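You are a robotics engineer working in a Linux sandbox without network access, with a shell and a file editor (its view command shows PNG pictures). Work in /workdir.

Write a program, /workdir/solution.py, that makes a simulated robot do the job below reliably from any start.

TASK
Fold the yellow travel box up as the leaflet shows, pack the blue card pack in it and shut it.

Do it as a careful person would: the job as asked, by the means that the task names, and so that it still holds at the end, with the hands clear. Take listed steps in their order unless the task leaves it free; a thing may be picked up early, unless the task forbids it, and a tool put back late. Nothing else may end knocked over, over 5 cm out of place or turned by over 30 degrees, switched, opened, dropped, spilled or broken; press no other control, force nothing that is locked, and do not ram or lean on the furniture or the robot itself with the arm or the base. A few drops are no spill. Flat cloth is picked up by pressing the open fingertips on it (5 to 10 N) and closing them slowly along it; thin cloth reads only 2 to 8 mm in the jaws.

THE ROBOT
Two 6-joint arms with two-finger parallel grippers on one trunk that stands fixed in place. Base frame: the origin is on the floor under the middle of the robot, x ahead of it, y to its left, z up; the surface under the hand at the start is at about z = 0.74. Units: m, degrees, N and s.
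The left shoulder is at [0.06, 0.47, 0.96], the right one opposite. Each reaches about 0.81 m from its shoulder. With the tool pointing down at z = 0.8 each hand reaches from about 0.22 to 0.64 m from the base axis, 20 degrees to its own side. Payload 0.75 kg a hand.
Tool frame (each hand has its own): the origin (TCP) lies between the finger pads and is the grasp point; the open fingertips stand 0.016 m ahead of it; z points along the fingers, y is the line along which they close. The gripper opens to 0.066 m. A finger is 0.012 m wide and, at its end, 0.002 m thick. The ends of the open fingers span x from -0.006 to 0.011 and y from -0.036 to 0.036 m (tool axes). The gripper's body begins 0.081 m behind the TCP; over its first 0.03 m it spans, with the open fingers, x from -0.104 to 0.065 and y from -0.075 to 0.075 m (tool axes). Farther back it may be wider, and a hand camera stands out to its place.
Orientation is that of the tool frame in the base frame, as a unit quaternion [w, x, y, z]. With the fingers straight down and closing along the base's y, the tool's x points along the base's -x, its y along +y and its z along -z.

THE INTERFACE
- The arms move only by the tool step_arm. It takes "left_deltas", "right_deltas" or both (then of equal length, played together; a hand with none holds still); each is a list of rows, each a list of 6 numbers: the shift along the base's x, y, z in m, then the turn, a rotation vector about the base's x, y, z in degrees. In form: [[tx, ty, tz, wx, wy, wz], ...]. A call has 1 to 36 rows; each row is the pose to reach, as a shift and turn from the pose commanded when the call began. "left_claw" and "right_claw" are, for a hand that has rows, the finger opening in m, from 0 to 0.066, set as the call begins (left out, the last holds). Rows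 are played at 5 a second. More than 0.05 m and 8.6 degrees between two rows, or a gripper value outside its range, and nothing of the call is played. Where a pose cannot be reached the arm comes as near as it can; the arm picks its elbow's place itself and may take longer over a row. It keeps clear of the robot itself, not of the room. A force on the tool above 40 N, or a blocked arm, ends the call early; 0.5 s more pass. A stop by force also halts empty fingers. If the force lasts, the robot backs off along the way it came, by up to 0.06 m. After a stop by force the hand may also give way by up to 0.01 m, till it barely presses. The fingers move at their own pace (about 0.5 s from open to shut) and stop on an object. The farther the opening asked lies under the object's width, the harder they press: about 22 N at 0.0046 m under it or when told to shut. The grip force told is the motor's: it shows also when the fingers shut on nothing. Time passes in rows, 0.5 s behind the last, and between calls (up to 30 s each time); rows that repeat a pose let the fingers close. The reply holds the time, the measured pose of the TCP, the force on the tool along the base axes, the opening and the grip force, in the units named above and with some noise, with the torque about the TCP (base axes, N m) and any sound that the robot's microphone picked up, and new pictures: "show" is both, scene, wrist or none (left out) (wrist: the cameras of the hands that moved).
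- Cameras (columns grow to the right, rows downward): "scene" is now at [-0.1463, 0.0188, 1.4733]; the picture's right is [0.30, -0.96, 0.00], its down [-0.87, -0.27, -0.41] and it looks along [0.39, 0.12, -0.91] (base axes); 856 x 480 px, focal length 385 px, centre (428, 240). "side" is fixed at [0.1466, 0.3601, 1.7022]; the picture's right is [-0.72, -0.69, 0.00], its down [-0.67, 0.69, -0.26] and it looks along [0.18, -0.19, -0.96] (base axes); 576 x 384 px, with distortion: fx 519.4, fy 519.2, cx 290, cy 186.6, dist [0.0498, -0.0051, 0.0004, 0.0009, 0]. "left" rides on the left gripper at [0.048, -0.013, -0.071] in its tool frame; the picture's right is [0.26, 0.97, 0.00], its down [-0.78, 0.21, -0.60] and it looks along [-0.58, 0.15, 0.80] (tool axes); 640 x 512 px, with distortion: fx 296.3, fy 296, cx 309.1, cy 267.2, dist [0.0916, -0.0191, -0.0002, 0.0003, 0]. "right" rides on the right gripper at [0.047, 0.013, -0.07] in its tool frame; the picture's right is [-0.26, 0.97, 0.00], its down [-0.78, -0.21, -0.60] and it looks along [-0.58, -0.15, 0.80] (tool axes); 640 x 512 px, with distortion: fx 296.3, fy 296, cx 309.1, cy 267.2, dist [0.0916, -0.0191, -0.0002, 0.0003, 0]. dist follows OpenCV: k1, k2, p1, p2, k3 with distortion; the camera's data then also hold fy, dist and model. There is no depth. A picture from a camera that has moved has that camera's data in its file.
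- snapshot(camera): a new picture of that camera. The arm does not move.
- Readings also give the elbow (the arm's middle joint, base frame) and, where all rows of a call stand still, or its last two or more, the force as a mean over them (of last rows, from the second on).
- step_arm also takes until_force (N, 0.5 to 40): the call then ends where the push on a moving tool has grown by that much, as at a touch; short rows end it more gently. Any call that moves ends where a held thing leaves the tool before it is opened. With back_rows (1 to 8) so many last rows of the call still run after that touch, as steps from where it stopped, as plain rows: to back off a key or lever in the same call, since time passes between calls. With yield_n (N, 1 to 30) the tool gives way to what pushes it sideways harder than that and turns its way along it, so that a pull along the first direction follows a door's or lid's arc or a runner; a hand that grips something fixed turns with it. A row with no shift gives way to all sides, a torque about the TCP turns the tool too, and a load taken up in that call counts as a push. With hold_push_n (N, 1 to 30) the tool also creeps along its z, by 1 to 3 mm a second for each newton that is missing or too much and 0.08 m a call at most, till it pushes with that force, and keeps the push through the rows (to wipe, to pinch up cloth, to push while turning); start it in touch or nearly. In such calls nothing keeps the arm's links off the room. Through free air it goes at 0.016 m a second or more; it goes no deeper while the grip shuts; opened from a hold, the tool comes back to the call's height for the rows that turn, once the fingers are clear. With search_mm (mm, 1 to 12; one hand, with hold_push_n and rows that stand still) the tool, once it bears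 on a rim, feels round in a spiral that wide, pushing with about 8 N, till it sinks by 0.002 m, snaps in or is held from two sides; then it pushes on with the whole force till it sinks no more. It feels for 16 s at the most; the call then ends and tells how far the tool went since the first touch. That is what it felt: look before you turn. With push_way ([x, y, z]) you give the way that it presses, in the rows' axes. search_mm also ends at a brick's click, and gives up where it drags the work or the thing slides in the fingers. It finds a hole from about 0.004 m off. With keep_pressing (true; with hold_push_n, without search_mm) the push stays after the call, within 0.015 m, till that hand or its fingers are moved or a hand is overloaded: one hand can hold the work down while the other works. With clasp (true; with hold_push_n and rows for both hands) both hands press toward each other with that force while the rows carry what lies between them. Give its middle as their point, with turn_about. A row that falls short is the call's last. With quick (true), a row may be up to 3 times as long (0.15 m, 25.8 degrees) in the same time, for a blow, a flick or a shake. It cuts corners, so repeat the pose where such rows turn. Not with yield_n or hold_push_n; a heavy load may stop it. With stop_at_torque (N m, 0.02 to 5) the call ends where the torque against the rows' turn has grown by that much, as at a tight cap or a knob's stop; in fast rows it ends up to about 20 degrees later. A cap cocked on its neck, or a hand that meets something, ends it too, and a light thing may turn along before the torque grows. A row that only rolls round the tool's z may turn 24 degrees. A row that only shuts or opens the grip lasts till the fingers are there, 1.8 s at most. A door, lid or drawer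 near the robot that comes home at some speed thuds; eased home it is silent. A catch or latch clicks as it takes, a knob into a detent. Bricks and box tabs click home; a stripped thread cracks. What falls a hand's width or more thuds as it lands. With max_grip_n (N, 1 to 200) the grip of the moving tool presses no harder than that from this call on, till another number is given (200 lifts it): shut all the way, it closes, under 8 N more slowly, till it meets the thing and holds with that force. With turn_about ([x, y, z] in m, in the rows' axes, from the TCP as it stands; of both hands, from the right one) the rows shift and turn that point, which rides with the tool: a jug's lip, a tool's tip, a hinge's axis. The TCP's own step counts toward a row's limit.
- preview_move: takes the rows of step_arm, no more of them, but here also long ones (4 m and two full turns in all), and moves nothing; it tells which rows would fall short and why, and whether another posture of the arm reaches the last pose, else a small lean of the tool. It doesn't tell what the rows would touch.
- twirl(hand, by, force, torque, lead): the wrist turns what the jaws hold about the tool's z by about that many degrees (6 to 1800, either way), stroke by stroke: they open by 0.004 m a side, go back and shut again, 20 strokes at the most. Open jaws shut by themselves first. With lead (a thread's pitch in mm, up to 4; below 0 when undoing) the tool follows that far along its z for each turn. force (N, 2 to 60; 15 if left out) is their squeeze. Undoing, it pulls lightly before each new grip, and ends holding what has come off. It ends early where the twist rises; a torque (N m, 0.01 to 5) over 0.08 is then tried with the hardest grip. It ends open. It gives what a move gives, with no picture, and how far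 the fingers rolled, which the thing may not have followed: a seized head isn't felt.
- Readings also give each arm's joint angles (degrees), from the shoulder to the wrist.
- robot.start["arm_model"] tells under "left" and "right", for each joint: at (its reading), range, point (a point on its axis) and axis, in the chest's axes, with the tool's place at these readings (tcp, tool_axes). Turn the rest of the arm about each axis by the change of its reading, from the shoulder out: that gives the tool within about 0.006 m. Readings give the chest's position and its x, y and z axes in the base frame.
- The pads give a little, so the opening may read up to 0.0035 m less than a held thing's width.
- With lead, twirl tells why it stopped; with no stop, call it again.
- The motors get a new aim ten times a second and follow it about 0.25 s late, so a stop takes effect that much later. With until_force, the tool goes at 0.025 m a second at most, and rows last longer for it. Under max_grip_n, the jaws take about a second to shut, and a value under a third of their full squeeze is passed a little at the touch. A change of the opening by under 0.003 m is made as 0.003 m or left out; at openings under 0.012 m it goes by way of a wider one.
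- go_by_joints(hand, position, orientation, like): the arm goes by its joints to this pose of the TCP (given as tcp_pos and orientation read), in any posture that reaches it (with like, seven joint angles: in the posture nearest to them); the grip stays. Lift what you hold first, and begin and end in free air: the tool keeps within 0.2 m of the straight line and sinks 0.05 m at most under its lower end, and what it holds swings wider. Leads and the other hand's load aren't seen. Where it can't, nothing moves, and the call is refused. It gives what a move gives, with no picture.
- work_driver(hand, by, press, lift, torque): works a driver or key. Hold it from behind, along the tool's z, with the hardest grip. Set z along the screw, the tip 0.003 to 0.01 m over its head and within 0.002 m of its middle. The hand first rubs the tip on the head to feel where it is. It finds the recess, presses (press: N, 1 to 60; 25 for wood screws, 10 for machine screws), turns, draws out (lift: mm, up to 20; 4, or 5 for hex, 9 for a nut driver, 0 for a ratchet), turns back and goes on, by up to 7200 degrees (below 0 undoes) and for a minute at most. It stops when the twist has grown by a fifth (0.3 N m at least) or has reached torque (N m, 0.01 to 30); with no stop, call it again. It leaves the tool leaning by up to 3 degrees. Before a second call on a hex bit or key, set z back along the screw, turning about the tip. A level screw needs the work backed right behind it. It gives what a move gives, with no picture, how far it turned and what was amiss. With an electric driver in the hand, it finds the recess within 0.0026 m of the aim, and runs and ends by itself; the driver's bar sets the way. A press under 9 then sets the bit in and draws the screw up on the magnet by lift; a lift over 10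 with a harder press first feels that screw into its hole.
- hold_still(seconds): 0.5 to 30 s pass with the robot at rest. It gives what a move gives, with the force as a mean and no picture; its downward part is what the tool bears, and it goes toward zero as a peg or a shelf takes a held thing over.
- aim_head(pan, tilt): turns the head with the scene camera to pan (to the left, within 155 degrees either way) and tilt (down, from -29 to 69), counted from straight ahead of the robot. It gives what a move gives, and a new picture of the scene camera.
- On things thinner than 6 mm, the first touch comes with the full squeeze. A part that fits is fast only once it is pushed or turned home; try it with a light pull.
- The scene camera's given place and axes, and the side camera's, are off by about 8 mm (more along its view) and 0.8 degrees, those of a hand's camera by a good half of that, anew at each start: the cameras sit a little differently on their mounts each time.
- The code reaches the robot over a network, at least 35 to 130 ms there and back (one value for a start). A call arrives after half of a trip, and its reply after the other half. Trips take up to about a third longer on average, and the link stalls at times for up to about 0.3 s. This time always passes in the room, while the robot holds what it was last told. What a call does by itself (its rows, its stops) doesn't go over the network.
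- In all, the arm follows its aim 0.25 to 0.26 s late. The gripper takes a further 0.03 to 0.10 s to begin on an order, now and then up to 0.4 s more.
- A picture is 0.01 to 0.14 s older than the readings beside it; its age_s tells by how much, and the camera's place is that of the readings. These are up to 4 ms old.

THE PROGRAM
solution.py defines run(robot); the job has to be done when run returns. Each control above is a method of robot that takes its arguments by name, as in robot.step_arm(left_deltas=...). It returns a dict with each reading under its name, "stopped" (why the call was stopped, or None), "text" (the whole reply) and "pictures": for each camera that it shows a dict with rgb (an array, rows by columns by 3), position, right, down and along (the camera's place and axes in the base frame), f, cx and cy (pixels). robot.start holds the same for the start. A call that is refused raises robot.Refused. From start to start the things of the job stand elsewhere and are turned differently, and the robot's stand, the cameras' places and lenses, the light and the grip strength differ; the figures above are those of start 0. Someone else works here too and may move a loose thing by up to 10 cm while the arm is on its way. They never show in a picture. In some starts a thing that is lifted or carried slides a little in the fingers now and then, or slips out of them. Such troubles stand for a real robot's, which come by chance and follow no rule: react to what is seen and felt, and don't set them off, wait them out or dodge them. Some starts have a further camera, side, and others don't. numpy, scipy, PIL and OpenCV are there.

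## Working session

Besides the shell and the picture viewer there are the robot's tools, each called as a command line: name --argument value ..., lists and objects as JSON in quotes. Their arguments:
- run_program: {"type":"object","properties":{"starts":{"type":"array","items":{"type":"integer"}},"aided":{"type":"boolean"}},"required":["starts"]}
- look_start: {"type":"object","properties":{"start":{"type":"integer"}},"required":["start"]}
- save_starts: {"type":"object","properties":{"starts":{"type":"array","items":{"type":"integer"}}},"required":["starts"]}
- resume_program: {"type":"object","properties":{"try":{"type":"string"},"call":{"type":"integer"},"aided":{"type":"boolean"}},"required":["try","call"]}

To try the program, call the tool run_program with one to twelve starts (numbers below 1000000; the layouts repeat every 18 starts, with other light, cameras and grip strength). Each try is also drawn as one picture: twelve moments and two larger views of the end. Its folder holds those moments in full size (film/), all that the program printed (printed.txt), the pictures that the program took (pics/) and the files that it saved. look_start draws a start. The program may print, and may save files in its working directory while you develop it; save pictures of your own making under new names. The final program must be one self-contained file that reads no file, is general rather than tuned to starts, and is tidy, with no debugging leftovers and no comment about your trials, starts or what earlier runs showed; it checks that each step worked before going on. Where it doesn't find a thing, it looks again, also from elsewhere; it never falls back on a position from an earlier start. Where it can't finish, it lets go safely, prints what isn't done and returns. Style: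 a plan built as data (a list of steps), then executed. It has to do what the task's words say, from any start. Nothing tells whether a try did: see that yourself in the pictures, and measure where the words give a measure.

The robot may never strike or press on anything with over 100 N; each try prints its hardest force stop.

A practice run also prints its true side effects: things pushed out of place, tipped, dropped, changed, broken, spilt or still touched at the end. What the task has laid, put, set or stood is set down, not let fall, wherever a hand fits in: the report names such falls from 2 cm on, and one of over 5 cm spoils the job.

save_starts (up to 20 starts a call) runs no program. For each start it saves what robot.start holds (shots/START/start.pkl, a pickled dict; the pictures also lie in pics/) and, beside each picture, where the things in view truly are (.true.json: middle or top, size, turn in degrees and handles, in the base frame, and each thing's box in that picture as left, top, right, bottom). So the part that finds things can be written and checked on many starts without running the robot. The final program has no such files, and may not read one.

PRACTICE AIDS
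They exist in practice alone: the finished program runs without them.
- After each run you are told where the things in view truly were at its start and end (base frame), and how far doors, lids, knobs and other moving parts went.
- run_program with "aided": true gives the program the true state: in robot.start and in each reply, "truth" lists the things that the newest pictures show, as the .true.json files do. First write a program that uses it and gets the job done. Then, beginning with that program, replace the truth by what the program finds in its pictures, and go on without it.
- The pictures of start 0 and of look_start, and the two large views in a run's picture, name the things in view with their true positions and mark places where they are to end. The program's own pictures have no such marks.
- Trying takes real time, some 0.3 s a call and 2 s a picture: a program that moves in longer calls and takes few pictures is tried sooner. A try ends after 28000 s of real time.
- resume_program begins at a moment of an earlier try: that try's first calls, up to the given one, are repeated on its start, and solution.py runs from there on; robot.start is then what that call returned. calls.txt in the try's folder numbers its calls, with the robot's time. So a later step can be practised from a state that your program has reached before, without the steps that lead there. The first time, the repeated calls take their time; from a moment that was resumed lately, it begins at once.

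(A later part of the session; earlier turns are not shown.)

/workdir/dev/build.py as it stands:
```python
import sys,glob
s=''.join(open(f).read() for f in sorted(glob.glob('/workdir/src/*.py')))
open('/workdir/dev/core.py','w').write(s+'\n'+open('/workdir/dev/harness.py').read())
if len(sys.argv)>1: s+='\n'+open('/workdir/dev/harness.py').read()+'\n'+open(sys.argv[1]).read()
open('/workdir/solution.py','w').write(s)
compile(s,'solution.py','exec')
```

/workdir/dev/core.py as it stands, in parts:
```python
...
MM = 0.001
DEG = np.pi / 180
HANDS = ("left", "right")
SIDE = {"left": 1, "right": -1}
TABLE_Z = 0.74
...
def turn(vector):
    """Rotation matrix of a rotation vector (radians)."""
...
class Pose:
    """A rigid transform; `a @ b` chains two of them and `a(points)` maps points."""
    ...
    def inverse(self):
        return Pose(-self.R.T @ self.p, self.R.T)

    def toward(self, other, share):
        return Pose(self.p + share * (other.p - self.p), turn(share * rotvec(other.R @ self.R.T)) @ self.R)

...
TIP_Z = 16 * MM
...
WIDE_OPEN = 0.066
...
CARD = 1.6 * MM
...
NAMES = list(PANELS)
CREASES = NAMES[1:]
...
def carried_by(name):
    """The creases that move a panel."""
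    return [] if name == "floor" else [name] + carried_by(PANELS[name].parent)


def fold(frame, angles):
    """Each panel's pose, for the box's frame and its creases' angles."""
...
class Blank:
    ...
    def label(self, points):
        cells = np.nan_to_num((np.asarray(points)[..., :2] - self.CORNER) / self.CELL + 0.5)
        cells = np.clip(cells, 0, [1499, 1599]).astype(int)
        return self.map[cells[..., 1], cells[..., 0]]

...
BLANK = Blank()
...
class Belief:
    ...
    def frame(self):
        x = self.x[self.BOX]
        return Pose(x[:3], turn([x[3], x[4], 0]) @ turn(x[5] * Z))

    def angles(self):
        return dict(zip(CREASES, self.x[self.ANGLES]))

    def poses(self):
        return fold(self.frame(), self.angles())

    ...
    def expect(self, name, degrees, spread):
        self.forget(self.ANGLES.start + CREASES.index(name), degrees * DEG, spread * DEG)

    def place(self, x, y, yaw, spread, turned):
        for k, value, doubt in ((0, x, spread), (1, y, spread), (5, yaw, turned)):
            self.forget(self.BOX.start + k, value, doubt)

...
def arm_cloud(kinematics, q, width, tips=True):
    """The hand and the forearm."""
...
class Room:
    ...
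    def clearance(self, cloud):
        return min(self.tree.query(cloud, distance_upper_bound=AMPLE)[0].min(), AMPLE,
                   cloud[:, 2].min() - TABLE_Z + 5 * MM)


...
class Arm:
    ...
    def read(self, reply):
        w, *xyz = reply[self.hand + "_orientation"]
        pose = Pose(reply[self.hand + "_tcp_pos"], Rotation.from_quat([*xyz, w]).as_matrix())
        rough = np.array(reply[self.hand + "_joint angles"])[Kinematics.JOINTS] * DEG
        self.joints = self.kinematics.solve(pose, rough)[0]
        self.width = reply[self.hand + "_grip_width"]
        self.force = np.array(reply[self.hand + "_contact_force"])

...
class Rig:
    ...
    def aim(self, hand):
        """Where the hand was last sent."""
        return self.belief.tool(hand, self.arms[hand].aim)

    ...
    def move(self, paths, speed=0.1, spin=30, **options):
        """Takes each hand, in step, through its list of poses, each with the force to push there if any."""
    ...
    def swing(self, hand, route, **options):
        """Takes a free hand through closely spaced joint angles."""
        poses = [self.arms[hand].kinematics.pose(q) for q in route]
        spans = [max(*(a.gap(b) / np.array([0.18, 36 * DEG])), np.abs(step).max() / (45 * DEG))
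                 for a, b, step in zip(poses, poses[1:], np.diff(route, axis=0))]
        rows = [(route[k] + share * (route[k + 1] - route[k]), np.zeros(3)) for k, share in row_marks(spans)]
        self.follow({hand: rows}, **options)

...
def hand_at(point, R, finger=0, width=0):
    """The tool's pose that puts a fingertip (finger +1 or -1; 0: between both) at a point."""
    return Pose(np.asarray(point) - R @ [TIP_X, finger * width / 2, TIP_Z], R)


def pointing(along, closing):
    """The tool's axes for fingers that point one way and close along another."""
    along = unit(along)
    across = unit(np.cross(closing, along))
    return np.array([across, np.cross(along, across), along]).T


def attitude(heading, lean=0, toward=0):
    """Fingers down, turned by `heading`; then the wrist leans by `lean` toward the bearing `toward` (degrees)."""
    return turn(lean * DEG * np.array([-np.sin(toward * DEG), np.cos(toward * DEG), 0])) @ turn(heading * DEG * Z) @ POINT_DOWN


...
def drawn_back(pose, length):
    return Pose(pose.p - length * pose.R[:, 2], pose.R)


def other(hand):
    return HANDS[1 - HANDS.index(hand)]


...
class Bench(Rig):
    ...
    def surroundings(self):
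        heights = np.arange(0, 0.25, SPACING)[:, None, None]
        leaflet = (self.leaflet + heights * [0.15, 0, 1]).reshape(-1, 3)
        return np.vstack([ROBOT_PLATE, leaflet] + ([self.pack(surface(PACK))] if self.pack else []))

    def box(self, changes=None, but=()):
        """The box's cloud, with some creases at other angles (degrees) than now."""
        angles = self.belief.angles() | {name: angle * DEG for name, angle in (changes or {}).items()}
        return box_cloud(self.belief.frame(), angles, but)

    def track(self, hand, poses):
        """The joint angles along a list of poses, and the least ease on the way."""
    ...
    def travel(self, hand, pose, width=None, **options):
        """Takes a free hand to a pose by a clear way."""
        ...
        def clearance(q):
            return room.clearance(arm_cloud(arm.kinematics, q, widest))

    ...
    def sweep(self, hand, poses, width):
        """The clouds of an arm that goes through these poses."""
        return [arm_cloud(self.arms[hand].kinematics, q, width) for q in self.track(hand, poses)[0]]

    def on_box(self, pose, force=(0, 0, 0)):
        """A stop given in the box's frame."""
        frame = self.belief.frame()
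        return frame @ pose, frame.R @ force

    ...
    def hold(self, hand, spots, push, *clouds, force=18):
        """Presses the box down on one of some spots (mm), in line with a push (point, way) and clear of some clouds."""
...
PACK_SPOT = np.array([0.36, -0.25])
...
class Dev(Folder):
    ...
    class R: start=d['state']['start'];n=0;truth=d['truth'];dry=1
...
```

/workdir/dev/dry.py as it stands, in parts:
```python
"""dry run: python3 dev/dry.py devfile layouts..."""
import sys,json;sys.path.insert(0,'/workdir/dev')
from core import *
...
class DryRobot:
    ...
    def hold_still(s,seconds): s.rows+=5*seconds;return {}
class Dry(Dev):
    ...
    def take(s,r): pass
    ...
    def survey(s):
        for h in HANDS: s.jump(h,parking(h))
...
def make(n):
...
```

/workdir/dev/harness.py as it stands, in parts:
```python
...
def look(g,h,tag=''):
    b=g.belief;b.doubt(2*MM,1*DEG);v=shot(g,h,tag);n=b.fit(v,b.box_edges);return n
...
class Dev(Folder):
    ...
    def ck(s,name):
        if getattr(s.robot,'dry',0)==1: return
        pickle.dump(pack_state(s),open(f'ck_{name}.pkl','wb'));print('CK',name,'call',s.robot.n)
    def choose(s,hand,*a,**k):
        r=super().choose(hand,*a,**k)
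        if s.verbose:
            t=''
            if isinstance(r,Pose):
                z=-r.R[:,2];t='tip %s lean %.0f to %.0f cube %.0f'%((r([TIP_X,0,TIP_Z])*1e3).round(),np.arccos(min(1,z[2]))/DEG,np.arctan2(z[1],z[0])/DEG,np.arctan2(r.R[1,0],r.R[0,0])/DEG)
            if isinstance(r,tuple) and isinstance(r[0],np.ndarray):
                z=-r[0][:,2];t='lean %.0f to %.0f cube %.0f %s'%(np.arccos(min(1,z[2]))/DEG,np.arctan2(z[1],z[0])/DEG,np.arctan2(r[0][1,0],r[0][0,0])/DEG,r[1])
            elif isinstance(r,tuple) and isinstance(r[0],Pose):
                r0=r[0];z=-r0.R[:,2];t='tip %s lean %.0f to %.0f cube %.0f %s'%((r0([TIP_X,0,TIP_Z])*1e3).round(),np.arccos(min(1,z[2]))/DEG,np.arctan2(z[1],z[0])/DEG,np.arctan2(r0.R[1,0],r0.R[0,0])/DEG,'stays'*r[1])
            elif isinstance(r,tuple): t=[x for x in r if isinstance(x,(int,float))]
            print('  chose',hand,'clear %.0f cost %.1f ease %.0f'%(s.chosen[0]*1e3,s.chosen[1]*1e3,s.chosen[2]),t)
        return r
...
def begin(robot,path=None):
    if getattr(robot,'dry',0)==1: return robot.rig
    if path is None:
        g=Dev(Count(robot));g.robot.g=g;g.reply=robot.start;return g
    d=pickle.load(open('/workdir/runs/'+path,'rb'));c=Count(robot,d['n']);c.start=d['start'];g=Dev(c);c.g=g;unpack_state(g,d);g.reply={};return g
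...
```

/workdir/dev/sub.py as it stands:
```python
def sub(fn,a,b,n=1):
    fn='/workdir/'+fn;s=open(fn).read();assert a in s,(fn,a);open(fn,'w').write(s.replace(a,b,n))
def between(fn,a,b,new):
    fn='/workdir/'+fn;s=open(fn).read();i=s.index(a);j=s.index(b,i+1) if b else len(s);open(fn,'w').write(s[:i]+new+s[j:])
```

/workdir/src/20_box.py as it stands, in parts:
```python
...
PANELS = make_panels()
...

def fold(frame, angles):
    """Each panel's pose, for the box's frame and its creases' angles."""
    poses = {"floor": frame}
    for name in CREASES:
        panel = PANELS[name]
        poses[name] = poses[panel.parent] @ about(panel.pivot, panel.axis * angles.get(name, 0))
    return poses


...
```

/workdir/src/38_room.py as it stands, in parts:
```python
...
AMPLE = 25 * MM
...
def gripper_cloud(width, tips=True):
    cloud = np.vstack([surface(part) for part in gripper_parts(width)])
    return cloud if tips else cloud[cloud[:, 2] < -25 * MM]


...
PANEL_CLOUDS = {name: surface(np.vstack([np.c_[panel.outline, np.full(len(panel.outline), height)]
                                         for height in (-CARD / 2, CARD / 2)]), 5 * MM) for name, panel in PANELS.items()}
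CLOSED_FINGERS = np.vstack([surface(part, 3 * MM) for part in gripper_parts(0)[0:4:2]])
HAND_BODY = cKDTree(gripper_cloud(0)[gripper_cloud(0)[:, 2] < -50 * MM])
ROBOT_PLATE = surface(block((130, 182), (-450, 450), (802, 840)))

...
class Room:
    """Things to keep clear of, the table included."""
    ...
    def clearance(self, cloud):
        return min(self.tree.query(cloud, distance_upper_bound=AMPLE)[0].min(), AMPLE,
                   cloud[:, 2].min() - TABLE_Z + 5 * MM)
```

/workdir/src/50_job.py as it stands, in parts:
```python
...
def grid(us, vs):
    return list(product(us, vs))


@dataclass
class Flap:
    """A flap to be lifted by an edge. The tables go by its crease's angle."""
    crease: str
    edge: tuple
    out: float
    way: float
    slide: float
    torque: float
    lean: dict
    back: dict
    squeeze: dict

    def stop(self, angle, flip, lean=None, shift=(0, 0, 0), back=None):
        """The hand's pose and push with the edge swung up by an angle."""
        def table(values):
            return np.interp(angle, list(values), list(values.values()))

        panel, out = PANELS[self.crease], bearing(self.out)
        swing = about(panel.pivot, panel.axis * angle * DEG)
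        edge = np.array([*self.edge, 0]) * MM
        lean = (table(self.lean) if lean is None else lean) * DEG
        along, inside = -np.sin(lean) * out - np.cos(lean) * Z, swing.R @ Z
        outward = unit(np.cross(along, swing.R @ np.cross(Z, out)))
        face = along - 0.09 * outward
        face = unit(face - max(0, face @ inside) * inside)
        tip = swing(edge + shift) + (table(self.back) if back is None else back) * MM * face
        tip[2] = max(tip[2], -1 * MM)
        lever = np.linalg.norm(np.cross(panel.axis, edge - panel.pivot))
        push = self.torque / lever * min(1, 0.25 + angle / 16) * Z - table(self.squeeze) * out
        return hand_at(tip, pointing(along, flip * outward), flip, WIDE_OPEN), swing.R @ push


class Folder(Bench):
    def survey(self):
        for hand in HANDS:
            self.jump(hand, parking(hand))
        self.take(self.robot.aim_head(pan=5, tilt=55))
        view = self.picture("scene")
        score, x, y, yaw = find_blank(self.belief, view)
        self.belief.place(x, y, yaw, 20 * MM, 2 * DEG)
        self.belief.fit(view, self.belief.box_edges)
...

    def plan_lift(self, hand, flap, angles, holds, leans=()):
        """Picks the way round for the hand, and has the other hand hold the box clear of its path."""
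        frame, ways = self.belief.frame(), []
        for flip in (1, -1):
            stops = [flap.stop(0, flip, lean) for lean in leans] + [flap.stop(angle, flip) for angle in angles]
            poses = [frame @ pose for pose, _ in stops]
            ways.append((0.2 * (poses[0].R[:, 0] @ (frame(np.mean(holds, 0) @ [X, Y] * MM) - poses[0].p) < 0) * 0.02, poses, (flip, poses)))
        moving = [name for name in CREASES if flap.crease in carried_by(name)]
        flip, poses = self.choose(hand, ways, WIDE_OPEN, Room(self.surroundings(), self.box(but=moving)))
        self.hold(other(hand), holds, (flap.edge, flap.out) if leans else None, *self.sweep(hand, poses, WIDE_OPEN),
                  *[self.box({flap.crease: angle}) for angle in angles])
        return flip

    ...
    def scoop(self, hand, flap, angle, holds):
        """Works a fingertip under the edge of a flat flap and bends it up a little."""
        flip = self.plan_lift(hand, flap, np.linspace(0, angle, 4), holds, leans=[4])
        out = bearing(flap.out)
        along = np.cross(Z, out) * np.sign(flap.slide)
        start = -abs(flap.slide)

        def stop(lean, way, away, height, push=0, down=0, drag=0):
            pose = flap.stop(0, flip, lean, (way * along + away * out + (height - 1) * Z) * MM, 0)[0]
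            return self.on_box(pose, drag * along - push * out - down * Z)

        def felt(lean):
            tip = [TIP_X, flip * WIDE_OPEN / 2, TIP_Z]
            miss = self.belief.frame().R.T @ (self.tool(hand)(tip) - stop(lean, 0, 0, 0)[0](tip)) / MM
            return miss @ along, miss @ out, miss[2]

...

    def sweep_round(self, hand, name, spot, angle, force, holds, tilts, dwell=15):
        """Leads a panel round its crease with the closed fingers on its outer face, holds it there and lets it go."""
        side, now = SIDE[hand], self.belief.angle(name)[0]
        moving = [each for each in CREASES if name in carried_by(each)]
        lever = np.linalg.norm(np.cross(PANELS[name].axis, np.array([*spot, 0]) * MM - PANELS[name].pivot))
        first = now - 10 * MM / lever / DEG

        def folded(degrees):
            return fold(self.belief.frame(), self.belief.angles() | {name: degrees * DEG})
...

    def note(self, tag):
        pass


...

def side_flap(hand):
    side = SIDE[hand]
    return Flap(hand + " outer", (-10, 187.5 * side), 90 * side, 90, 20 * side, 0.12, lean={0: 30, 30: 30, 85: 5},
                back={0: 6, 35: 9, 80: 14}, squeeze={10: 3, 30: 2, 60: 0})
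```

```bash
cd /workdir && python3 - <<'E'
import sys;sys.path.insert(0,'/workdir/dev')
from sub import *
sub('src/38_room.py','''        return min(self.tree.query(cloud, distance_upper_bound=AMPLE)[0].min(), AMPLE,
                   cloud[:, 2].min() - TABLE_Z + 5 * MM)''','''        return min(self.tree.query(cloud, distance_upper_bound=AMPLE)[0].min(), AMPLE,
                   cloud[:, 2].min() - TABLE_Z + 5 * MM)''')
E
cat > dev/opt.py <<'E'
"""offline search of attitudes for a sweep"""
import sys;sys.path.insert(0,'/workdir/dev')
from dry import *
from scipy.optimize import differential_evolution
FING=CLOSED_FINGERS[::2]
def score(g,hand,name,spots,angles,x,detail=False,wback=.5,frames=None):
    side=SIDE[hand];moving=[e for e in CREASES if name in carried_by(e)]
    A,Bb=attitude(x[2]*side,x[0],x[1]*side),attitude((x[2]+x[5])*side,x[3],x[4]*side)
    key=(name,tuple(angles));C=g.__dict__.setdefault('cache',{})
    if key not in C:
        st=[fold(g.belief.frame(),g.belief.angles()|{name:a*DEG}) for a in angles]
        C[key]=(st,[np.vstack([p[e](PANEL_CLOUDS[e][::3]) for e in moving]) for p in st],cKDTree(np.vstack([g.box(but=moving),g.surroundings()])))
    st,cards,tree=C[key];poses=[];backs=[];cl=[];own=[];tab=[]
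    for k,P in enumerate(st):
        t=k/(len(st)-1);R=g.belief.frame().R@Pose(R=A).toward(Pose(R=Bb),t).R;spot=np.array(spots[0])*(1-t)+np.array(spots[1])*t
        pose=hand_at(P[name](np.array([*spot,0])*MM),R);n=P[name].R[:,2];d=np.full(len(FING),-1.)
        for e in moving:
            l=(P[e].inverse()@pose)(FING);d=np.maximum(d,np.where(BLANK.label(l)==NAMES.index(e),l[:,2],-1))
        backs.append(TIP_Z-FING[d>d.max()-.0005,2].min());pose=Pose(pose.p-(d.max()+CARD/2)*n,R);poses.append(pose)
        c=pose(gripper_cloud(0));cl.append(min(.025,tree.query(c,distance_upper_bound=.03)[0].min()));tab.append(pose(HAND_BODY.data)[:,2].min()-TABLE_Z)
        own.append(min(.025,HAND_BODY.query(pose.inverse()(cards[k]),distance_upper_bound=.03)[0].min()))
    ease=min(g.track(hand,[Pose(p.p+[dx,dy,0],p.R) for p in poses[::2]+poses[-1:]])[1] for dx,dy in ((.012,.012),(-.012,-.012)))/DEG
    s=min(min(cl),min(own),min(tab))*1e3-wback*np.mean(backs[:3])*1e3-.6*max(0,14-ease)-.02*(abs(x[0]-x[3])+abs(x[1]-x[4])+abs(x[5]))
    if detail: return 's %.1f'%s,np.round(x),'clear',(np.array(cl)*1e3).round(),'own %.0f tab %.0f ease %.0f'%(min(own)*1e3,min(tab)*1e3,ease),'back',(np.array(backs)*1e3).round()
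    return -s
def search(g,hand,name,spots,angles,bounds=None,seed=0,**k):
    bounds=bounds or [(10,65),(30,150),(-200,200),(10,65),(30,150),(-70,70)]
    r=differential_evolution(lambda x:score(g,hand,name,spots,angles,x,**k),bounds,popsize=8,maxiter=22,seed=seed,polish=False,tol=0)
    print(hand,name,*score(g,hand,name,spots,angles,np.round(r.x/5)*5,True,**k),flush=True)
def state(x=.4,y=.02,**a):
    r=make(10);g=r.rig;g.survey();g.pack=Pose([*PACK_SPOT,TABLE_Z]);g.belief.place(x,y,0,.001,.01)
    for n,v in a.items(): g.belief.expect(n.replace('_',' '),v,1)
    return g
E
nproc; cat > /tmp/x.py <<'E'
import sys;sys.path.insert(0,'/workdir/dev')
from opt import *
h,wall,seed=sys.argv[1:];s=-1 if wall=='front' else 1
g=state(.39,.01,front=87,back=86,lid=6,left_wing=21)
search(g,h,f'{h} {wall} ear',((s*64,SIDE[h]*129),(s*74,SIDE[h]*129)),np.linspace(-15,120,6),seed=int(seed))
E
export OMP_NUM_THREADS=1; time (for a in "left back 0" "left back 1" "right back 0" "right back 1" "left front 0" "right front 0"; do echo $a; done | xargs -P 4 -L1 python3 /tmp/x.py)
```

```text
2
right right back ear s 4.1 [ 45.  75. -50.  50.  95.  30.] clear [16. 23. 11. 25. 20. 10.] own 25 tab 16 ease 16 back [15.  6.  6.  0.  0.  0.]
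right right back ear s 2.2 [ 45.  95. -25.  50.  95.   5.] clear [16. 12. 19. 19. 19. 10.] own 25 tab 14 ease 22 back [26. 11.  6.  0.  0.  0.]
left left back ear s 1.0 [ 45.  65. -75.  45. 105.  70.] clear [25. 25. 25. 20. 18.  8.] own 25 tab 19 ease 15 back [15.  6.  6.  0.  0.  0.]
left left back ear s 4.7 [ 45.  65. -70.  50. 105.  55.] clear [25. 25. 25. 24. 20.  9.] own 25 tab 19 ease 15 back [10.  6.  0.  0.  0.  0.]
right right front ear s 7.8 [ 10. 115. -15.  45. 100.  45.] clear [24. 21. 25. 25. 25. 21.] own 25 tab 24 ease 14 back [25. 25. 18.  7.  0.  0.]
left left front ear s 10.5 [ 40. 100.  40.  50. 100. -35.] clear [25. 25. 25. 25. 25. 22.] own 25 tab 17 ease 16 back [18. 11.  7.  0.  0.  0.]
real	1m47.642s
user	3m25.693s
sys	0m0.878s
```

```bash
cd /workdir && cat > /tmp/x.py <<'E'
import sys;sys.path.insert(0,'/workdir/dev')
from opt import *
h,wall,seed=sys.argv[1:]
if wall=='front':
    g=state(.39,.01,front=87,back=86,lid=6,left_wing=21)
    search(g,h,f'{h} {wall} ear',((-63,SIDE[h]*130),(-74,SIDE[h]*129)),np.linspace(-20,120,6),seed=int(seed),wback=1.,bounds=[(25,60),(80,170),(-200,200),(10,60),(50,130),(-70,70)])
else:
    g=state(.4,.03,front=87,back=40,lid=0,left_wing=21)
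    search(g,h,'back',((185,70),(180,60)),np.linspace(34,150,6),seed=int(seed),wback=.2,bounds=[(35,70),(40,130),(-200,200),(10,65),(30,130),(-70,70)])
E
export OMP_NUM_THREADS=1; time (for a in "left front 1" "right front 1" "left lid 0" "left lid 1"; do echo $a; done | xargs -P 2 -L1 python3 /tmp/x.py)
```

```text
left left front ear s 7.8 [ 45. 110. -20.  50.  95.  25.] clear [25. 25. 25. 25. 25. 22.] own 25 tab 17 ease 22 back [12. 12.  0.  0.  0.  0.]
right right front ear s 5.0 [ 40. 170.  -0.  15. 130.  35.] clear [15. 25. 19. 17. 21. 12.] own 25 tab 26 ease 14 back [ 0.  2. 12. 30. 24. 15.]
left back s -1.6 [ 55. 100. 150.  55.  60. -10.] clear [25. 25. 25. 25. 25. 18.] own 9 tab 27 ease 12 back [48. 48. 30. 21.  0.  0.]
left back s -2.4 [ 60. 105. -30.  60.  75.  -5.] clear [25. 25. 25. 25. 25. 18.] own 7 tab 25 ease 13 back [48. 48. 30. 23.  0.  0.]
real	1m5.705s
user	2m6.649s
sys	0m0.342s
```

```bash
cd /workdir && python3 - <<'E'
import sys;sys.path.insert(0,'/workdir/dev')
from sub import *
between('src/50_job.py','    def sweep_round(','    def note(','''    def sweep_round(self, hand, sweep, extra=0):
        """Leads a panel round its crease with the closed fingers on its outer face, holds it there and lets it go."""
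        name, angle, now = sweep.crease, sweep.angle + extra, self.belief.angle(sweep.crease)[0]
        margin = 10 * MM / np.linalg.norm(np.cross(PANELS[name].axis, sweep.spot(0) - PANELS[name].pivot)) / DEG

        def stops(a, b, variant, push=0):
            angles = np.linspace(a, b, 2 + int(abs(b - a) / 10))
            return [sweep.stop(self.belief, each, SIDE[hand], variant, push) for each in angles]

        ways = []
        for variant in product((0, -6, 6), (0, -12, 12), (0, -20, 20)):
            poses = [pose for pose, _ in stops(now - margin, angle, variant)][::-2][::-1]
            ways.append((np.abs(variant) @ [0.3, 0.2, 0.1] * MM, poses, (variant, poses)))
        variant, poses = self.choose(hand, ways, 0, Room(self.surroundings(), self.box(but=moved_by(name))), 3 * MM, True)
        self.hold(other(hand), sweep.holds, None, *self.sweep(hand, poses, 0),
                  *[self.box({name: each}) for each in np.linspace(now, angle, 6)])
        self.travel(hand, drawn_back(stops(now - margin, now, variant)[0][0], 0.06), 0, show="wrist")
        self.look(hand)
        self.move({hand: stops(now - margin, now, variant)[:1]})
        self.note(name)
        self.move({hand: stops(now, (now + angle) / 2, variant, sweep.force)}, speed=0.05)
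        self.note(name)
        self.move({hand: stops((now + angle) / 2, angle, variant, sweep.force)}, speed=0.05)
        self.take(self.robot.hold_still(seconds=15))
        self.note(name)
        self.belief.expect(name, 0.58 * angle, 6)
        self.move({hand: stops(angle, 0.55 * angle - margin, variant)}, speed=0.06)
        self.move({hand: [drawn_back(self.aim(hand), 0.06)]}, show="wrist")
        self.look(hand)
        self.note(name + " %.0f±%.0f" % self.belief.angle(name))

''')
sub('src/50_job.py','class Folder(Bench):','''@dataclass
class Sweep:
    """A panel to be led round by the closed fingers. Spots (mm) and tilts (heading, lean, toward) go from flat to bent."""
    crease: str
    angle: float
    force: float
    spots: list
    tilts: list
    holds: list

    def between(self, values, degrees):
        return np.add(values[0], np.subtract(values[1], values[0]) * np.clip(degrees / self.angle, 0, 1))

    def spot(self, degrees):
        return np.array([*self.between(self.spots, degrees), 0]) * MM

    def stop(self, belief, degrees, side, variant, push):
        """The pose in which the fingers just touch the panel at an angle, and their push."""
        heading, lean, toward = self.between(self.tilts, degrees) + variant[::-1] @ np.eye(3)[[0, 2, 1]]
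        poses = fold(belief.frame(), belief.angles() | {self.crease: degrees * DEG})
        pose = hand_at(poses[self.crease](self.spot(degrees)), belief.frame().R @ attitude(heading * side, lean, toward * side))
        normal, depth = poses[self.crease].R[:, 2], 0
        for name in moved_by(self.crease):
            local = (poses[name].inverse() @ pose)(CLOSED_FINGERS)
            depth = local[BLANK.label(local) == NAMES.index(name), 2].max(initial=depth)
        return Pose(pose.p - (depth + CARD / 2) * normal, pose.R), push * normal


class Folder(Bench):''')
sub('src/50_job.py',' + variant[::-1] @ np.eye(3)[[0, 2, 1]]',' + variant')
sub('src/50_job.py','product((0, -6, 6), (0, -12, 12), (0, -20, 20))','product((0, -20, 20), (0, -6, 6), (0, -12, 12))')
sub('src/50_job.py','[0.3, 0.2, 0.1] * MM','[0.1, 0.3, 0.2] * MM')
sub('src/50_job.py','''        moving = [name for name in CREASES if flap.crease in carried_by(name)]
        flip, poses = self.choose(hand, ways, WIDE_OPEN, Room(self.surroundings(), self.box(but=moving)))''','''        flip, poses = self.choose(hand, ways, WIDE_OPEN, Room(self.surroundings(), self.box(but=moved_by(flap.crease))))''')
sub('src/20_box.py','def fold(frame','''def moved_by(crease):
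    """The panels that a crease moves."""
    return [name for name in CREASES if crease in carried_by(name)]


def fold(frame''')
sub('src/50_job.py','def side_flap(hand):','''BACK_OVER = Sweep("back", 150, 1.4, [(180, 70)] * 2, [(170, 60, 95), (160, 58, 75)], grid((-30, 0), (-115, -130, -160)))


def ear(hand, wall):
    side, way = SIDE[hand], {"front": -1, "back": 1}[wall]
    tilts = {"front": [(-15, 45, 108), (5, 50, 95)], "back": [(-58, 45, 72), (-15, 50, 103)]}[wall]
    return Sweep(f"{hand} {wall} ear", 122, 1.2, [(way * 64, side * 130), (way * 74, side * 129)], tilts,
                 grid((-30, -15, 0, 15), -side * np.array([-20, 0, 25, 45, 65])))


def side_flap(hand):''')
sub('src/38_room.py','''HAND_BODY = cKDTree(gripper_cloud(0)[gripper_cloud(0)[:, 2] < -50 * MM])
''','')
sub('dev/opt.py','FING=','HAND_BODY = cKDTree(gripper_cloud(0)[gripper_cloud(0)[:, 2] < -50 * MM])\nFING=')
sub('dev/harness.py',"elif isinstance(r,tuple): t=","elif isinstance(r,tuple) and isinstance(r[0],tuple): t=r[0]\n            elif isinstance(r,tuple): t=")
E
cat > dev/f5.py <<'E'
def run(robot):
    g=begin(robot,'030_start10/ck_back.pkl');dry=getattr(robot,'dry',0)==1;h='left'
    if dry:
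        g.survey();g.belief.place(.41,.035,-.05,.001,.01);g.pack=Pose([*PACK_SPOT,TABLE_Z])
        for n,a in (('front',87),('back',40),('lid',6),('left wing',21)): g.belief.expect(n,a,1)
        g.sweep_round(h,BACK_OVER)
    for h in HANDS:
        for wall in ('front','back'):
            g.sweep_round(h,ear(h,wall));g.ck(f'{h}_{wall}')
E
python3 dev/build.py dev/f5.py && python3 dev/dry.py dev/f5.py 10
```

```text
== layout 10
  chose left clear 15 cost 2.4 ease 12 (0, 0, 12)
  chose right clear 20 cost 13.8 ease 19 tip [   0. -160.    1.] lean 30 to -90 cube 41 
  chose left clear 11 cost 0.0 ease 24 (0, 0, 0)
  chose right clear 16 cost 4.0 ease 15 tip [  0. -25.   1.] lean 15 to -160 cube -1 
  chose left clear 10 cost 0.0 ease 15 (0, 0, 0)
  chose right clear 16 cost -1.0 ease 15 tip [  0. -25.   1.] lean 15 to -160 cube -1 stays
  chose right clear 8 cost 0.0 ease 16 (0, 0, 0)
  chose left clear 16 cost 2.6 ease 23 tip [0. 0. 1.] lean 15 to 160 cube 1 
  chose right clear 10 cost 0.0 ease 16 (0, 0, 0)
  chose left clear 16 cost -2.4 ease 23 tip [0. 0. 1.] lean 15 to 160 cube 1 stays
   calls 39 robot time 182 cpu 28
```

resume_program --try "030_start10" --call 120 --aided true

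```text
start 10: the program ran to its end; ended at 447 s after 53 calls; force stops 0; side effects: travel box is still touched; picture: runs/032_start10/film.png
truly, at the start (base frame, m): yellow travel box middle [0.398, 0.168, 0.741], turned -76.0 degrees; blue card pack middle [0.419, -0.208, 0.752], turned -86.0 degrees; yellow travel box inside top [0.402, 0.169, 0.742], turned -76.0 degrees; yellow travel box left outer wall middle [0.37, 0.279, 0.741], turned to -0.0 degrees (shut 90.0, open 0.0); yellow travel box left front ear middle [0.295, 0.258, 0.741], turned to -0.0 degrees (shut 90.0, open 0.0); yellow travel box left wall top middle [0.364, 0.304, 0.741], turned to 0.0 degrees (shut 90.0, open 0.0); yellow travel box left inner wall middle [0.357, 0.329, 0.741], turned to 0.0 degrees (shut 90.0, open 0.0); yellow travel box front wall middle [0.322, 0.149, 0.741], turned to 0.0 degrees (shut 90.0, open 0.0); yellow travel box left back ear middle [0.446, 0.297, 0.741], turned to 0.0 degrees (shut 90.0, open 0.0); yellow travel box back wall middle [0.475, 0.188, 0.741], turned to -0.0 degrees (shut 90.0, open 0.0); yellow travel box right front ear middle [0.351, 0.04, 0.741], turned to -0.0 degrees (shut 90.0, open 0.0); yellow travel box left lid wing middle [0.529, 0.305, 0.741], turned to 0.0 degrees (shut 90.0, open 0.0); yellow travel box right inner wall middle [0.439, 0.008, 0.741], turned to 0.0 degrees (shut 90.0, open 0.0); yellow travel box right wall top middle [0.433, 0.033, 0.741], turned to 0.0 degrees (shut 90.0, open 0.0); yellow travel box right outer wall middle [0.427, 0.058, 0.741], turned to 0.0 degrees (shut 90.0, open 0.0); yellow travel box lid middle [0.551, 0.208, 0.741], turned to -0.0 degrees (shut 90.0, open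 0.0)
truly, at the end (base frame, m): yellow travel box middle [0.41, 0.032, 0.741], turned -94.0 degrees; blue card pack middle [0.36, -0.25, 0.752], turned -86.0 degrees; yellow travel box inside top [0.414, 0.032, 0.742], turned -94.0 degrees; yellow travel box front wall middle [0.351, 0.036, 0.764], turned to 82.3 degrees (shut 90.0, open 0.0); yellow travel box back wall middle [0.47, 0.029, 0.764], turned to 80.7 degrees (shut 90.0, open 0.0); yellow travel box right inner wall middle [0.4, -0.133, 0.741], turned to 0.6 degrees (shut 90.0, open 0.0); yellow travel box right wall top middle [0.401, -0.108, 0.741], turned to -0.3 degrees (shut 90.0, open 0.0); yellow travel box right back ear middle [0.441, -0.065, 0.766], turned to 74.3 degrees (shut 90.0, open 0.0); yellow travel box right lid wing middle [0.471, -0.071, 0.845], turned to 0.4 degrees (shut 90.0, open 0.0); yellow travel box right outer wall middle [0.403, -0.082, 0.741], turned to 0.0 degrees (shut 90.0, open 0.0); yellow travel box left front ear middle [0.38, 0.128, 0.766], turned to 77.2 degrees (shut 90.0, open 0.0); yellow travel box right front ear middle [0.368, -0.06, 0.766], turned to 75.4 degrees (shut 90.0, open 0.0); yellow travel box left back ear middle [0.452, 0.125, 0.766], turned to 72.6 degrees (shut 90.0, open 0.0); yellow travel box left outer wall middle [0.417, 0.146, 0.741], turned to 0.7 degrees (shut 90.0, open 0.0); yellow travel box lid middle [0.477, 0.028, 0.842], turned to 5.3 degrees (shut 90.0, open 0.0); yellow travel box left wall top middle [0.419, 0.172, 0.742], turned to 0.2 degrees (shut 90.0, open 0.0)
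truly, parts that move: yellow travel box left outer wall turns from 90 (shut) to 0 (open) degrees: -0 at the start, -0 to 1 on the way, 0.7 at the end; yellow travel box left front ear turns from 90 (shut) to 0 (open) degrees: -0 at the start, -8.9 to 130.3 on the way, 77.2 at the end; yellow travel box left wall top turns from 90 (shut) to 0 (open) degrees: 0 at the start, 0 to 0.2 on the way, 0.2 at the end; yellow travel box left inner wall turns from 90 (shut) to 0 (open) degrees: 0 at the start, 0 to 0.2 on the way, 0.2 at the end; yellow travel box front wall turns from 90 (shut) to 0 (open) degrees: 0 at the start, 0 to 86.1 on the way, 82.3 at the end; yellow travel box left back ear turns from 90 (shut) to 0 (open) degrees: 0 at the start, -1.4 to 123.7 on the way, 72.6 at the end; yellow travel box back wall turns from 90 (shut) to 0 (open) degrees: -0 at the start, -0 to 86.1 on the way, 80.7 at the end; yellow travel box right front ear turns from 90 (shut) to 0 (open) degrees: -0 at the start, -8 to 127.3 on the way, 75.4 at the end
 lfe=77 lo=1 lw=21 lid=6 rbe=-1 rfe=-8 | bel 410 39 -2 seen 102 0.61
[5] left back ear: tip [ 14.3 108.7  12.8] f [ 4. -0. -2.] w 0 box [0.409, 0.031, 0.741] -4 t0 back=86 front=82 lbe=67 lfe=77 lo=1 lw=21 lid=6 rbe=-1 rfe=-8 | bel 410 39 -2 seen 102 0.61
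[6] left back ear: tip [14.2 66.8 20.1] f [ 1.  0. -1.] w 0 box [0.409, 0.031, 0.741] -4 t0 back=81 front=82 lbe=123 lfe=77 lo=1 lw=21 lid=6 rbe=-1 rfe=-8 | bel 410 39 -2 seen 102 0.61
[7] left back ear 71±2: tip [ 23.4 160.2  52.7] f [ 3. -1. -2.] w 0 box [0.409, 0.031, 0.741] -4 t0 back=81 front=82 lbe=73 lfe=77 lo=1 lw=21 lid=6 rbe=-1 rfe=-8 | bel 408 39 -2 seen 130 0.67
CK left_back call 147
  chose right clear 10 cost 0.0 ease 15 (0, 0, 0)
  chose left clear 18 cost 2.6 ease 23 tip [0. 0. 1.] lean 15 to 160 cube 1 
[8] right front ear: tip [ -82.1 -128.9    3.6] f [-1. -2.  2.] w 0 box [0.41, 0.032, 0.741] -4 t0 back=81 front=82 lbe=73 lfe=77 lo=1 lw=20 lid=5 rbe=-1 rfe=-8 ri=1 | bel 409 39 -3 seen 70 0.59
[9] right front ear: tip [ -28.  -111.4   14.5] f [-2. -2.  2.] w 0 box [0.41, 0.032, 0.741] -4 t0 back=81 front=82 lbe=73 lfe=77 lo=1 lid=5 rbe=-1 rfe=60 ri=1 rw=0 | bel 409 39 -3 seen 70 0.59
[10] right front ear: tip [-23.8 -66.6  21.4] f [-1. -1.  1.] w 0 box [0.41, 0.032, 0.741] -4 t0 back=81 front=82 lbe=73 lfe=77 lo=1 lid=5 rbe=-1 rfe=127 ri=1 rw=0 | bel 409 39 -3 seen 70 0.59
[11] right front ear 71±6: tip [ -40.9 -161.4   53.5] f [ 2.  2. -2.] w 0 box [0.41, 0.032, 0.741] -4 t0 back=81 front=82 lbe=73 lfe=77 lo=1 lid=5 rbe=-1 rfe=75 ri=1 | bel 408 41 -2 seen 74 0.55
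CK right_front call 162
  chose right clear 9 cost 0.0 ease 14 (0, 0, 0)
  chose left clear 18 cost -2.4 ease 24 tip [0. 0. 1.] lean 15 to 160 cube 1 stays
[12] right back ear: tip [  70.6 -129.3    5.8] f [-3. -2.  1.] w 0 box [0.41, 0.032, 0.741] -4 t0 back=81 front=82 lbe=73 lfe=77 lo=1 lid=5 rbe=-1 rfe=75 ri=1 | bel 409 42 -2 seen 69 0.62
[13] right back ear: tip [  13.4 -109.4   12.2] f [ 2.  2. -4.] w 0 box [0.41, 0.032, 0.741] -4 t0 back=81 front=82 lbe=73 lfe=77 lo=1 lid=5 rbe=70 rfe=75 ri=1 | bel 409 42 -2 seen 69 0.62
[14] right back ear: tip [ 16.4 -68.4  20.9] f [-1. -2. -0.] w 0 box [0.41, 0.032, 0.741] -4 t0 back=81 front=82 lbe=73 lfe=77 lo=1 lid=5 rbe=126 rfe=75 ri=1 | bel 409 42 -2 seen 69 0.62
[15] right back ear 70±3: tip [  23.9 -159.7   52.6] f [ 2.  1. -2.] w 0 box [0.41, 0.032, 0.741] -4 t0 back=81 front=82 lbe=73 lfe=77 lo=1 lid=5 rbe=74 rfe=75 ri=1 | bel 408 41 -2 seen 92 0.63
CK right_back call 173
```

```bash
cd /workdir && python3 - <<'E'
import sys;sys.path.insert(0,'/workdir/dev')
from sub import *
sub('src/50_job.py','''    squeeze: dict

''','''    squeeze: dict
    dodge: float = 0

''')
sub('src/50_job.py','''        return hand_at(tip, pointing(along, flip * outward), flip, WIDE_OPEN), swing.R @ push''','''        R = turn(-self.dodge * min(1, angle / 45) * DEG * Y) @ pointing(along, flip * outward)
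        return hand_at(tip, R, flip, WIDE_OPEN), swing.R @ push''')
between('src/50_job.py','def side_flap(hand):',None,'''def side_flap(hand):
    side = SIDE[hand]
    return Flap(hand + " outer", (-8, 187.5 * side), 90 * side, 90, -16 * side, 0.13, lean={0: 30, 30: 30, 85: 15},
                back={0: 6, 35: 9, 80: 14, 115: 20}, squeeze={10: 3, 30: 2, 60: 0}, dodge=10)


# The inner fingertip's way in rolling a side wall over: v, w (mm), lean, opening (mm), push along v and w (N).
ROLL_OVER = [(128, 72, 35, 50, -1.2, 0.6), (108, 81, 32, 50, -1.4, 0), (92, 82, 30, 50, -2.5, 0), (72, 79, 28, 50, -2.5, -1.5),
             (58, 66, 22, 50, -1.5, -2.5), (54, 49, 15, 50, 0, -3)]
FOLD_DOWN = [(54, 45, 13, 40, 0, -3), (59, 30, 6, 33, 0, -2.5), (67, 20, 2, 25, 0, -2), (76, 15, 0, 16, 0, -1), (88, 14, 0, 0, 0, 0)]
''')
sub('src/50_job.py','    def note(','''    def roll_wall(self, hand, holds):
        """Rolls a side wall's inner panel over the ears with one finger, and squeezes it home against the other."""
        side = SIDE[hand]

        def stop(v, w, lean, width, *push):
            R = turn(-10 * DEG * Y) @ attitude(180, lean, 90 * side)
            return self.on_box(hand_at(np.array([-5, v * side, w]) * MM, R, side, width * MM), (0, push[0] * side, push[1]))

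        def outside():
            edge = (self.belief.frame().inverse() @ self.belief.poses()[hand + " inner"])([0, 0.188 * side, 0]) / MM
            return stop(edge[1] * side + 8, edge[2] - 16, 35, 50, 0, 0)[0]

        poses = [outside()] + [stop(*row)[0] for row in ROLL_OVER + FOLD_DOWN]
        self.hold(other(hand), holds, ((0, 90 * side), 90), *self.sweep(hand, poses, 0.05))
        self.travel(hand, drawn_back(outside(), 0.04), 0.05, show="wrist")
        self.look(hand)
        self.move({hand: [outside()]})
        self.note("outside")
        self.move({hand: [stop(*row) for row in ROLL_OVER[:3]]}, speed=0.04)
        self.note("upright")
        self.move({hand: [stop(*row) for row in ROLL_OVER[3:]]}, speed=0.04)
        self.note("level")
        for row in FOLD_DOWN:
            self.move({hand: [stop(*row)]}, speed=0.04, grip={hand: row[3] * MM}, pause=2 if row[3] else 6)
            self.note("down %d" % row[3])
        self.move({hand: [self.aim(hand)]}, grip={hand: 0.024}, pause=3)
        self.note("opened")
        self.move({hand: [drawn_back(self.aim(hand), 0.075)]}, show="wrist")
        for name in ("outer", "top", "inner", "front ear", "back ear"):
            self.belief.expect(f"{hand} {name}", 90, 2)
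        self.look(hand)
        self.note("done")

    def note(''')
E
cat > dev/f5.py <<'E'
def run(robot):
    g=begin(robot,'032_start10/ck_right_back.pkl');dry=getattr(robot,'dry',0)==1;h='left'
    if dry:
        g.survey();g.belief.place(.41,.035,-.05,.001,.01);g.pack=Pose([*PACK_SPOT,TABLE_Z])
        for n,a in (('front',82),('back',81),('lid',6),('left wing',21)): g.belief.expect(n,a,1)
        for n in CREASES:
            if 'ear' in n: g.belief.expect(n,75,1)
    else: g.belief.expect('front',82,1)
    for h in HANDS if dry else HANDS[:1]:
        s=SIDE[h];holds=grid((-20,-10,0),-s*np.array([0,20,40,60]))
        g.scoop(h,side_flap(h),115,holds)
        g.belief.expect(h+' outer',47,8);g.belief.expect(h+' top',12,6);g.belief.expect(h+' inner',12,6);g.look(h);print([g.belief.angle(h+n) for n in (' outer',' top',' inner')]);g.ck(h+'_up')
        g.roll_wall(h,holds);g.ck(h+'_rolled')
E
python3 dev/build.py dev/f5.py && python3 dev/dry.py dev/f5.py 10
```

```text
== layout 10
   FAILED the left hand has no room to work ['run', 'scoop', 'plan_lift', 'choose', 'choose']
   calls 0 robot time 0 cpu 0
```

```bash
cd /workdir && cat > /tmp/x.py <<'E'
import sys;sys.path.insert(0,'/workdir/dev')
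from opt import *
g=state(.41,.035,front=82,back=81,lid=6,left_wing=21,left_front_ear=75,left_back_ear=75,right_front_ear=75,right_back_ear=75)
F_=g.belief.frame()
for h in HANDS:
  fl=side_flap(h);room=Room(g.surroundings(),g.box(but=moved_by(fl.crease)));k=g.arms[h].kinematics
  for flip in (1,-1):
    poses=[F_@fl.stop(0,flip,4)[0]]+[F_@fl.stop(a,flip)[0] for a in (0,30,60,90,115)]
    route,e=g.track(h,poses)
    print(h,flip,'cube',poses[0].R[:,0],[int(1e3*room.clearance(arm_cloud(k,q,.066,False))) for q in route],[int(k.ease(q)/DEG) for q in route],e>0,[int(q[5]/DEG) for q in route])
E
python3 /tmp/x.py
```

```text
left 1 cube [-1.  0. -0.] [7, 25, 25, 25, 13, 2] [32, 24, 19, 20, 29, 31] True [34, -18, -14, 20, 41, 44]
left -1 cube [ 1. -0.  0.] [5, 25, 25, 25, 25, 25] [29, 0, 0, 15, 28, 30] False [-145, -175, -175, -159, -137, -134]
right 1 cube [1. 0. 0.] [5, 22, 25, 25, 25, 25] [28, 0, 0, 23, 34, 28] False [-137, -175, -175, -145, -130, -127]
right -1 cube [-1. -0. -0.] [7, 23, 25, 25, 12, 1] [27, 22, 18, 24, 33, 27] True [41, -5, 0, 33, 49, 51]
```

```bash
cd /workdir && python3 - <<'E'
import sys;sys.path.insert(0,'/workdir/dev')
from sub import *
sub('src/50_job.py','    dodge: float = 0\n','    width: float = WIDE_OPEN\n')
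sub('src/50_job.py','''        R = turn(-self.dodge * min(1, angle / 45) * DEG * Y) @ pointing(along, flip * outward)
        return hand_at(tip, R, flip, WIDE_OPEN), swing.R @ push''','''        return hand_at(tip, pointing(along, flip * outward), flip, self.width), swing.R @ push''')
sub('src/50_job.py','lean={0: 30, 30: 30, 85: 15}','lean={0: 30, 75: 30, 115: 45}')
sub('src/50_job.py','dodge=10)','width=0.056)')
s=open('/workdir/src/50_job.py').read()
a=s.index('    def plan_lift');b=s.index('    def sweep_round')
t=s[a:b].replace('WIDE_OPEN','flap.width').replace('leans=[4]','leans=[5]').replace('stop(4,','stop(5,').replace('felt(4)','felt(5)')
open('/workdir/src/50_job.py','w').write(s[:a]+t+s[b:])
E
python3 dev/build.py dev/f5.py && python3 dev/dry.py dev/f5.py 10; cat > /tmp/x.py <<'E'
import sys;sys.path.insert(0,'/workdir/dev')
from opt import *
g=state(.41,.035,front=82,back=81,lid=6,left_wing=21,left_front_ear=90,left_back_ear=90,right_front_ear=90,right_back_ear=90)
F_=g.belief.frame()
for h in HANDS:
  side=SIDE[h];room=Room(g.surroundings(),g.box(but=[n for n in CREASES if 'ear' in n]));k=g.arms[h].kinematics
  poses=[F_@hand_at(np.array([-5,v*side,w])*MM,turn(-10*DEG*Y)@attitude(180,lean,90*side),side,wd*MM) for v,w,lean,wd,*_ in [(150,66,35,50)]+ROLL_OVER+FOLD_DOWN]
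  route,e=g.track(h,poses)
  print(h,[int(1e3*room.clearance(arm_cloud(k,q,.04,False))) for q in route],[int(k.ease(q)/DEG) for q in route],e>0,[int(q[5]/DEG) for q in route],[int(q[4]/DEG) for q in route])
E
python3 /tmp/x.py
```

```text
== layout 10
  chose left clear 11 cost 0.0 ease 27 [1]
  chose right clear 15 cost 3.0 ease 21 tip [-10. -40.   1.] lean 15 to -125 cube 91 
[(np.float64(47.0), np.float64(8.000000000205175)), (np.float64(12.0), np.float64(6.000000000273568)), (np.float64(12.0), np.float64(6.000000000273568))]
  chose right clear 11 cost -1.2 ease 21 tip [-10. -40.   1.] lean 15 to -125 cube 91 stays
   FAILED the left hand cannot reach [0.41 0.12 0.81] ['run', 'roll_wall', 'move']
   calls 17 robot time 41 cpu 5
left [25, 25, 25, 25, 18, 10, 19, 10, 7, 8, 6, 5] [19, 18, 15, 4, 0, 0, 0, 0, 0, 0, 0, 0] False [138, 144, 159, 170, 175, 175, 175, 175, 175, 175, 175, 175] [29, 28, 26, 25, 25, 26, 31, 33, 39, 42, 44, 43]
right [25, 25, 25, 25, 21, 23, 17, 15, 14, 9, 6, 4] [15, 14, 0, 0, 0, 0, 0, 0, 0, 0, 0, 0] False [151, 158, 175, 175, 175, 175, 175, 175, 175, 175, 175, 175] [25, 24, 24, 25, 26, 31, 37, 40, 48, 52, 53, 53]
```

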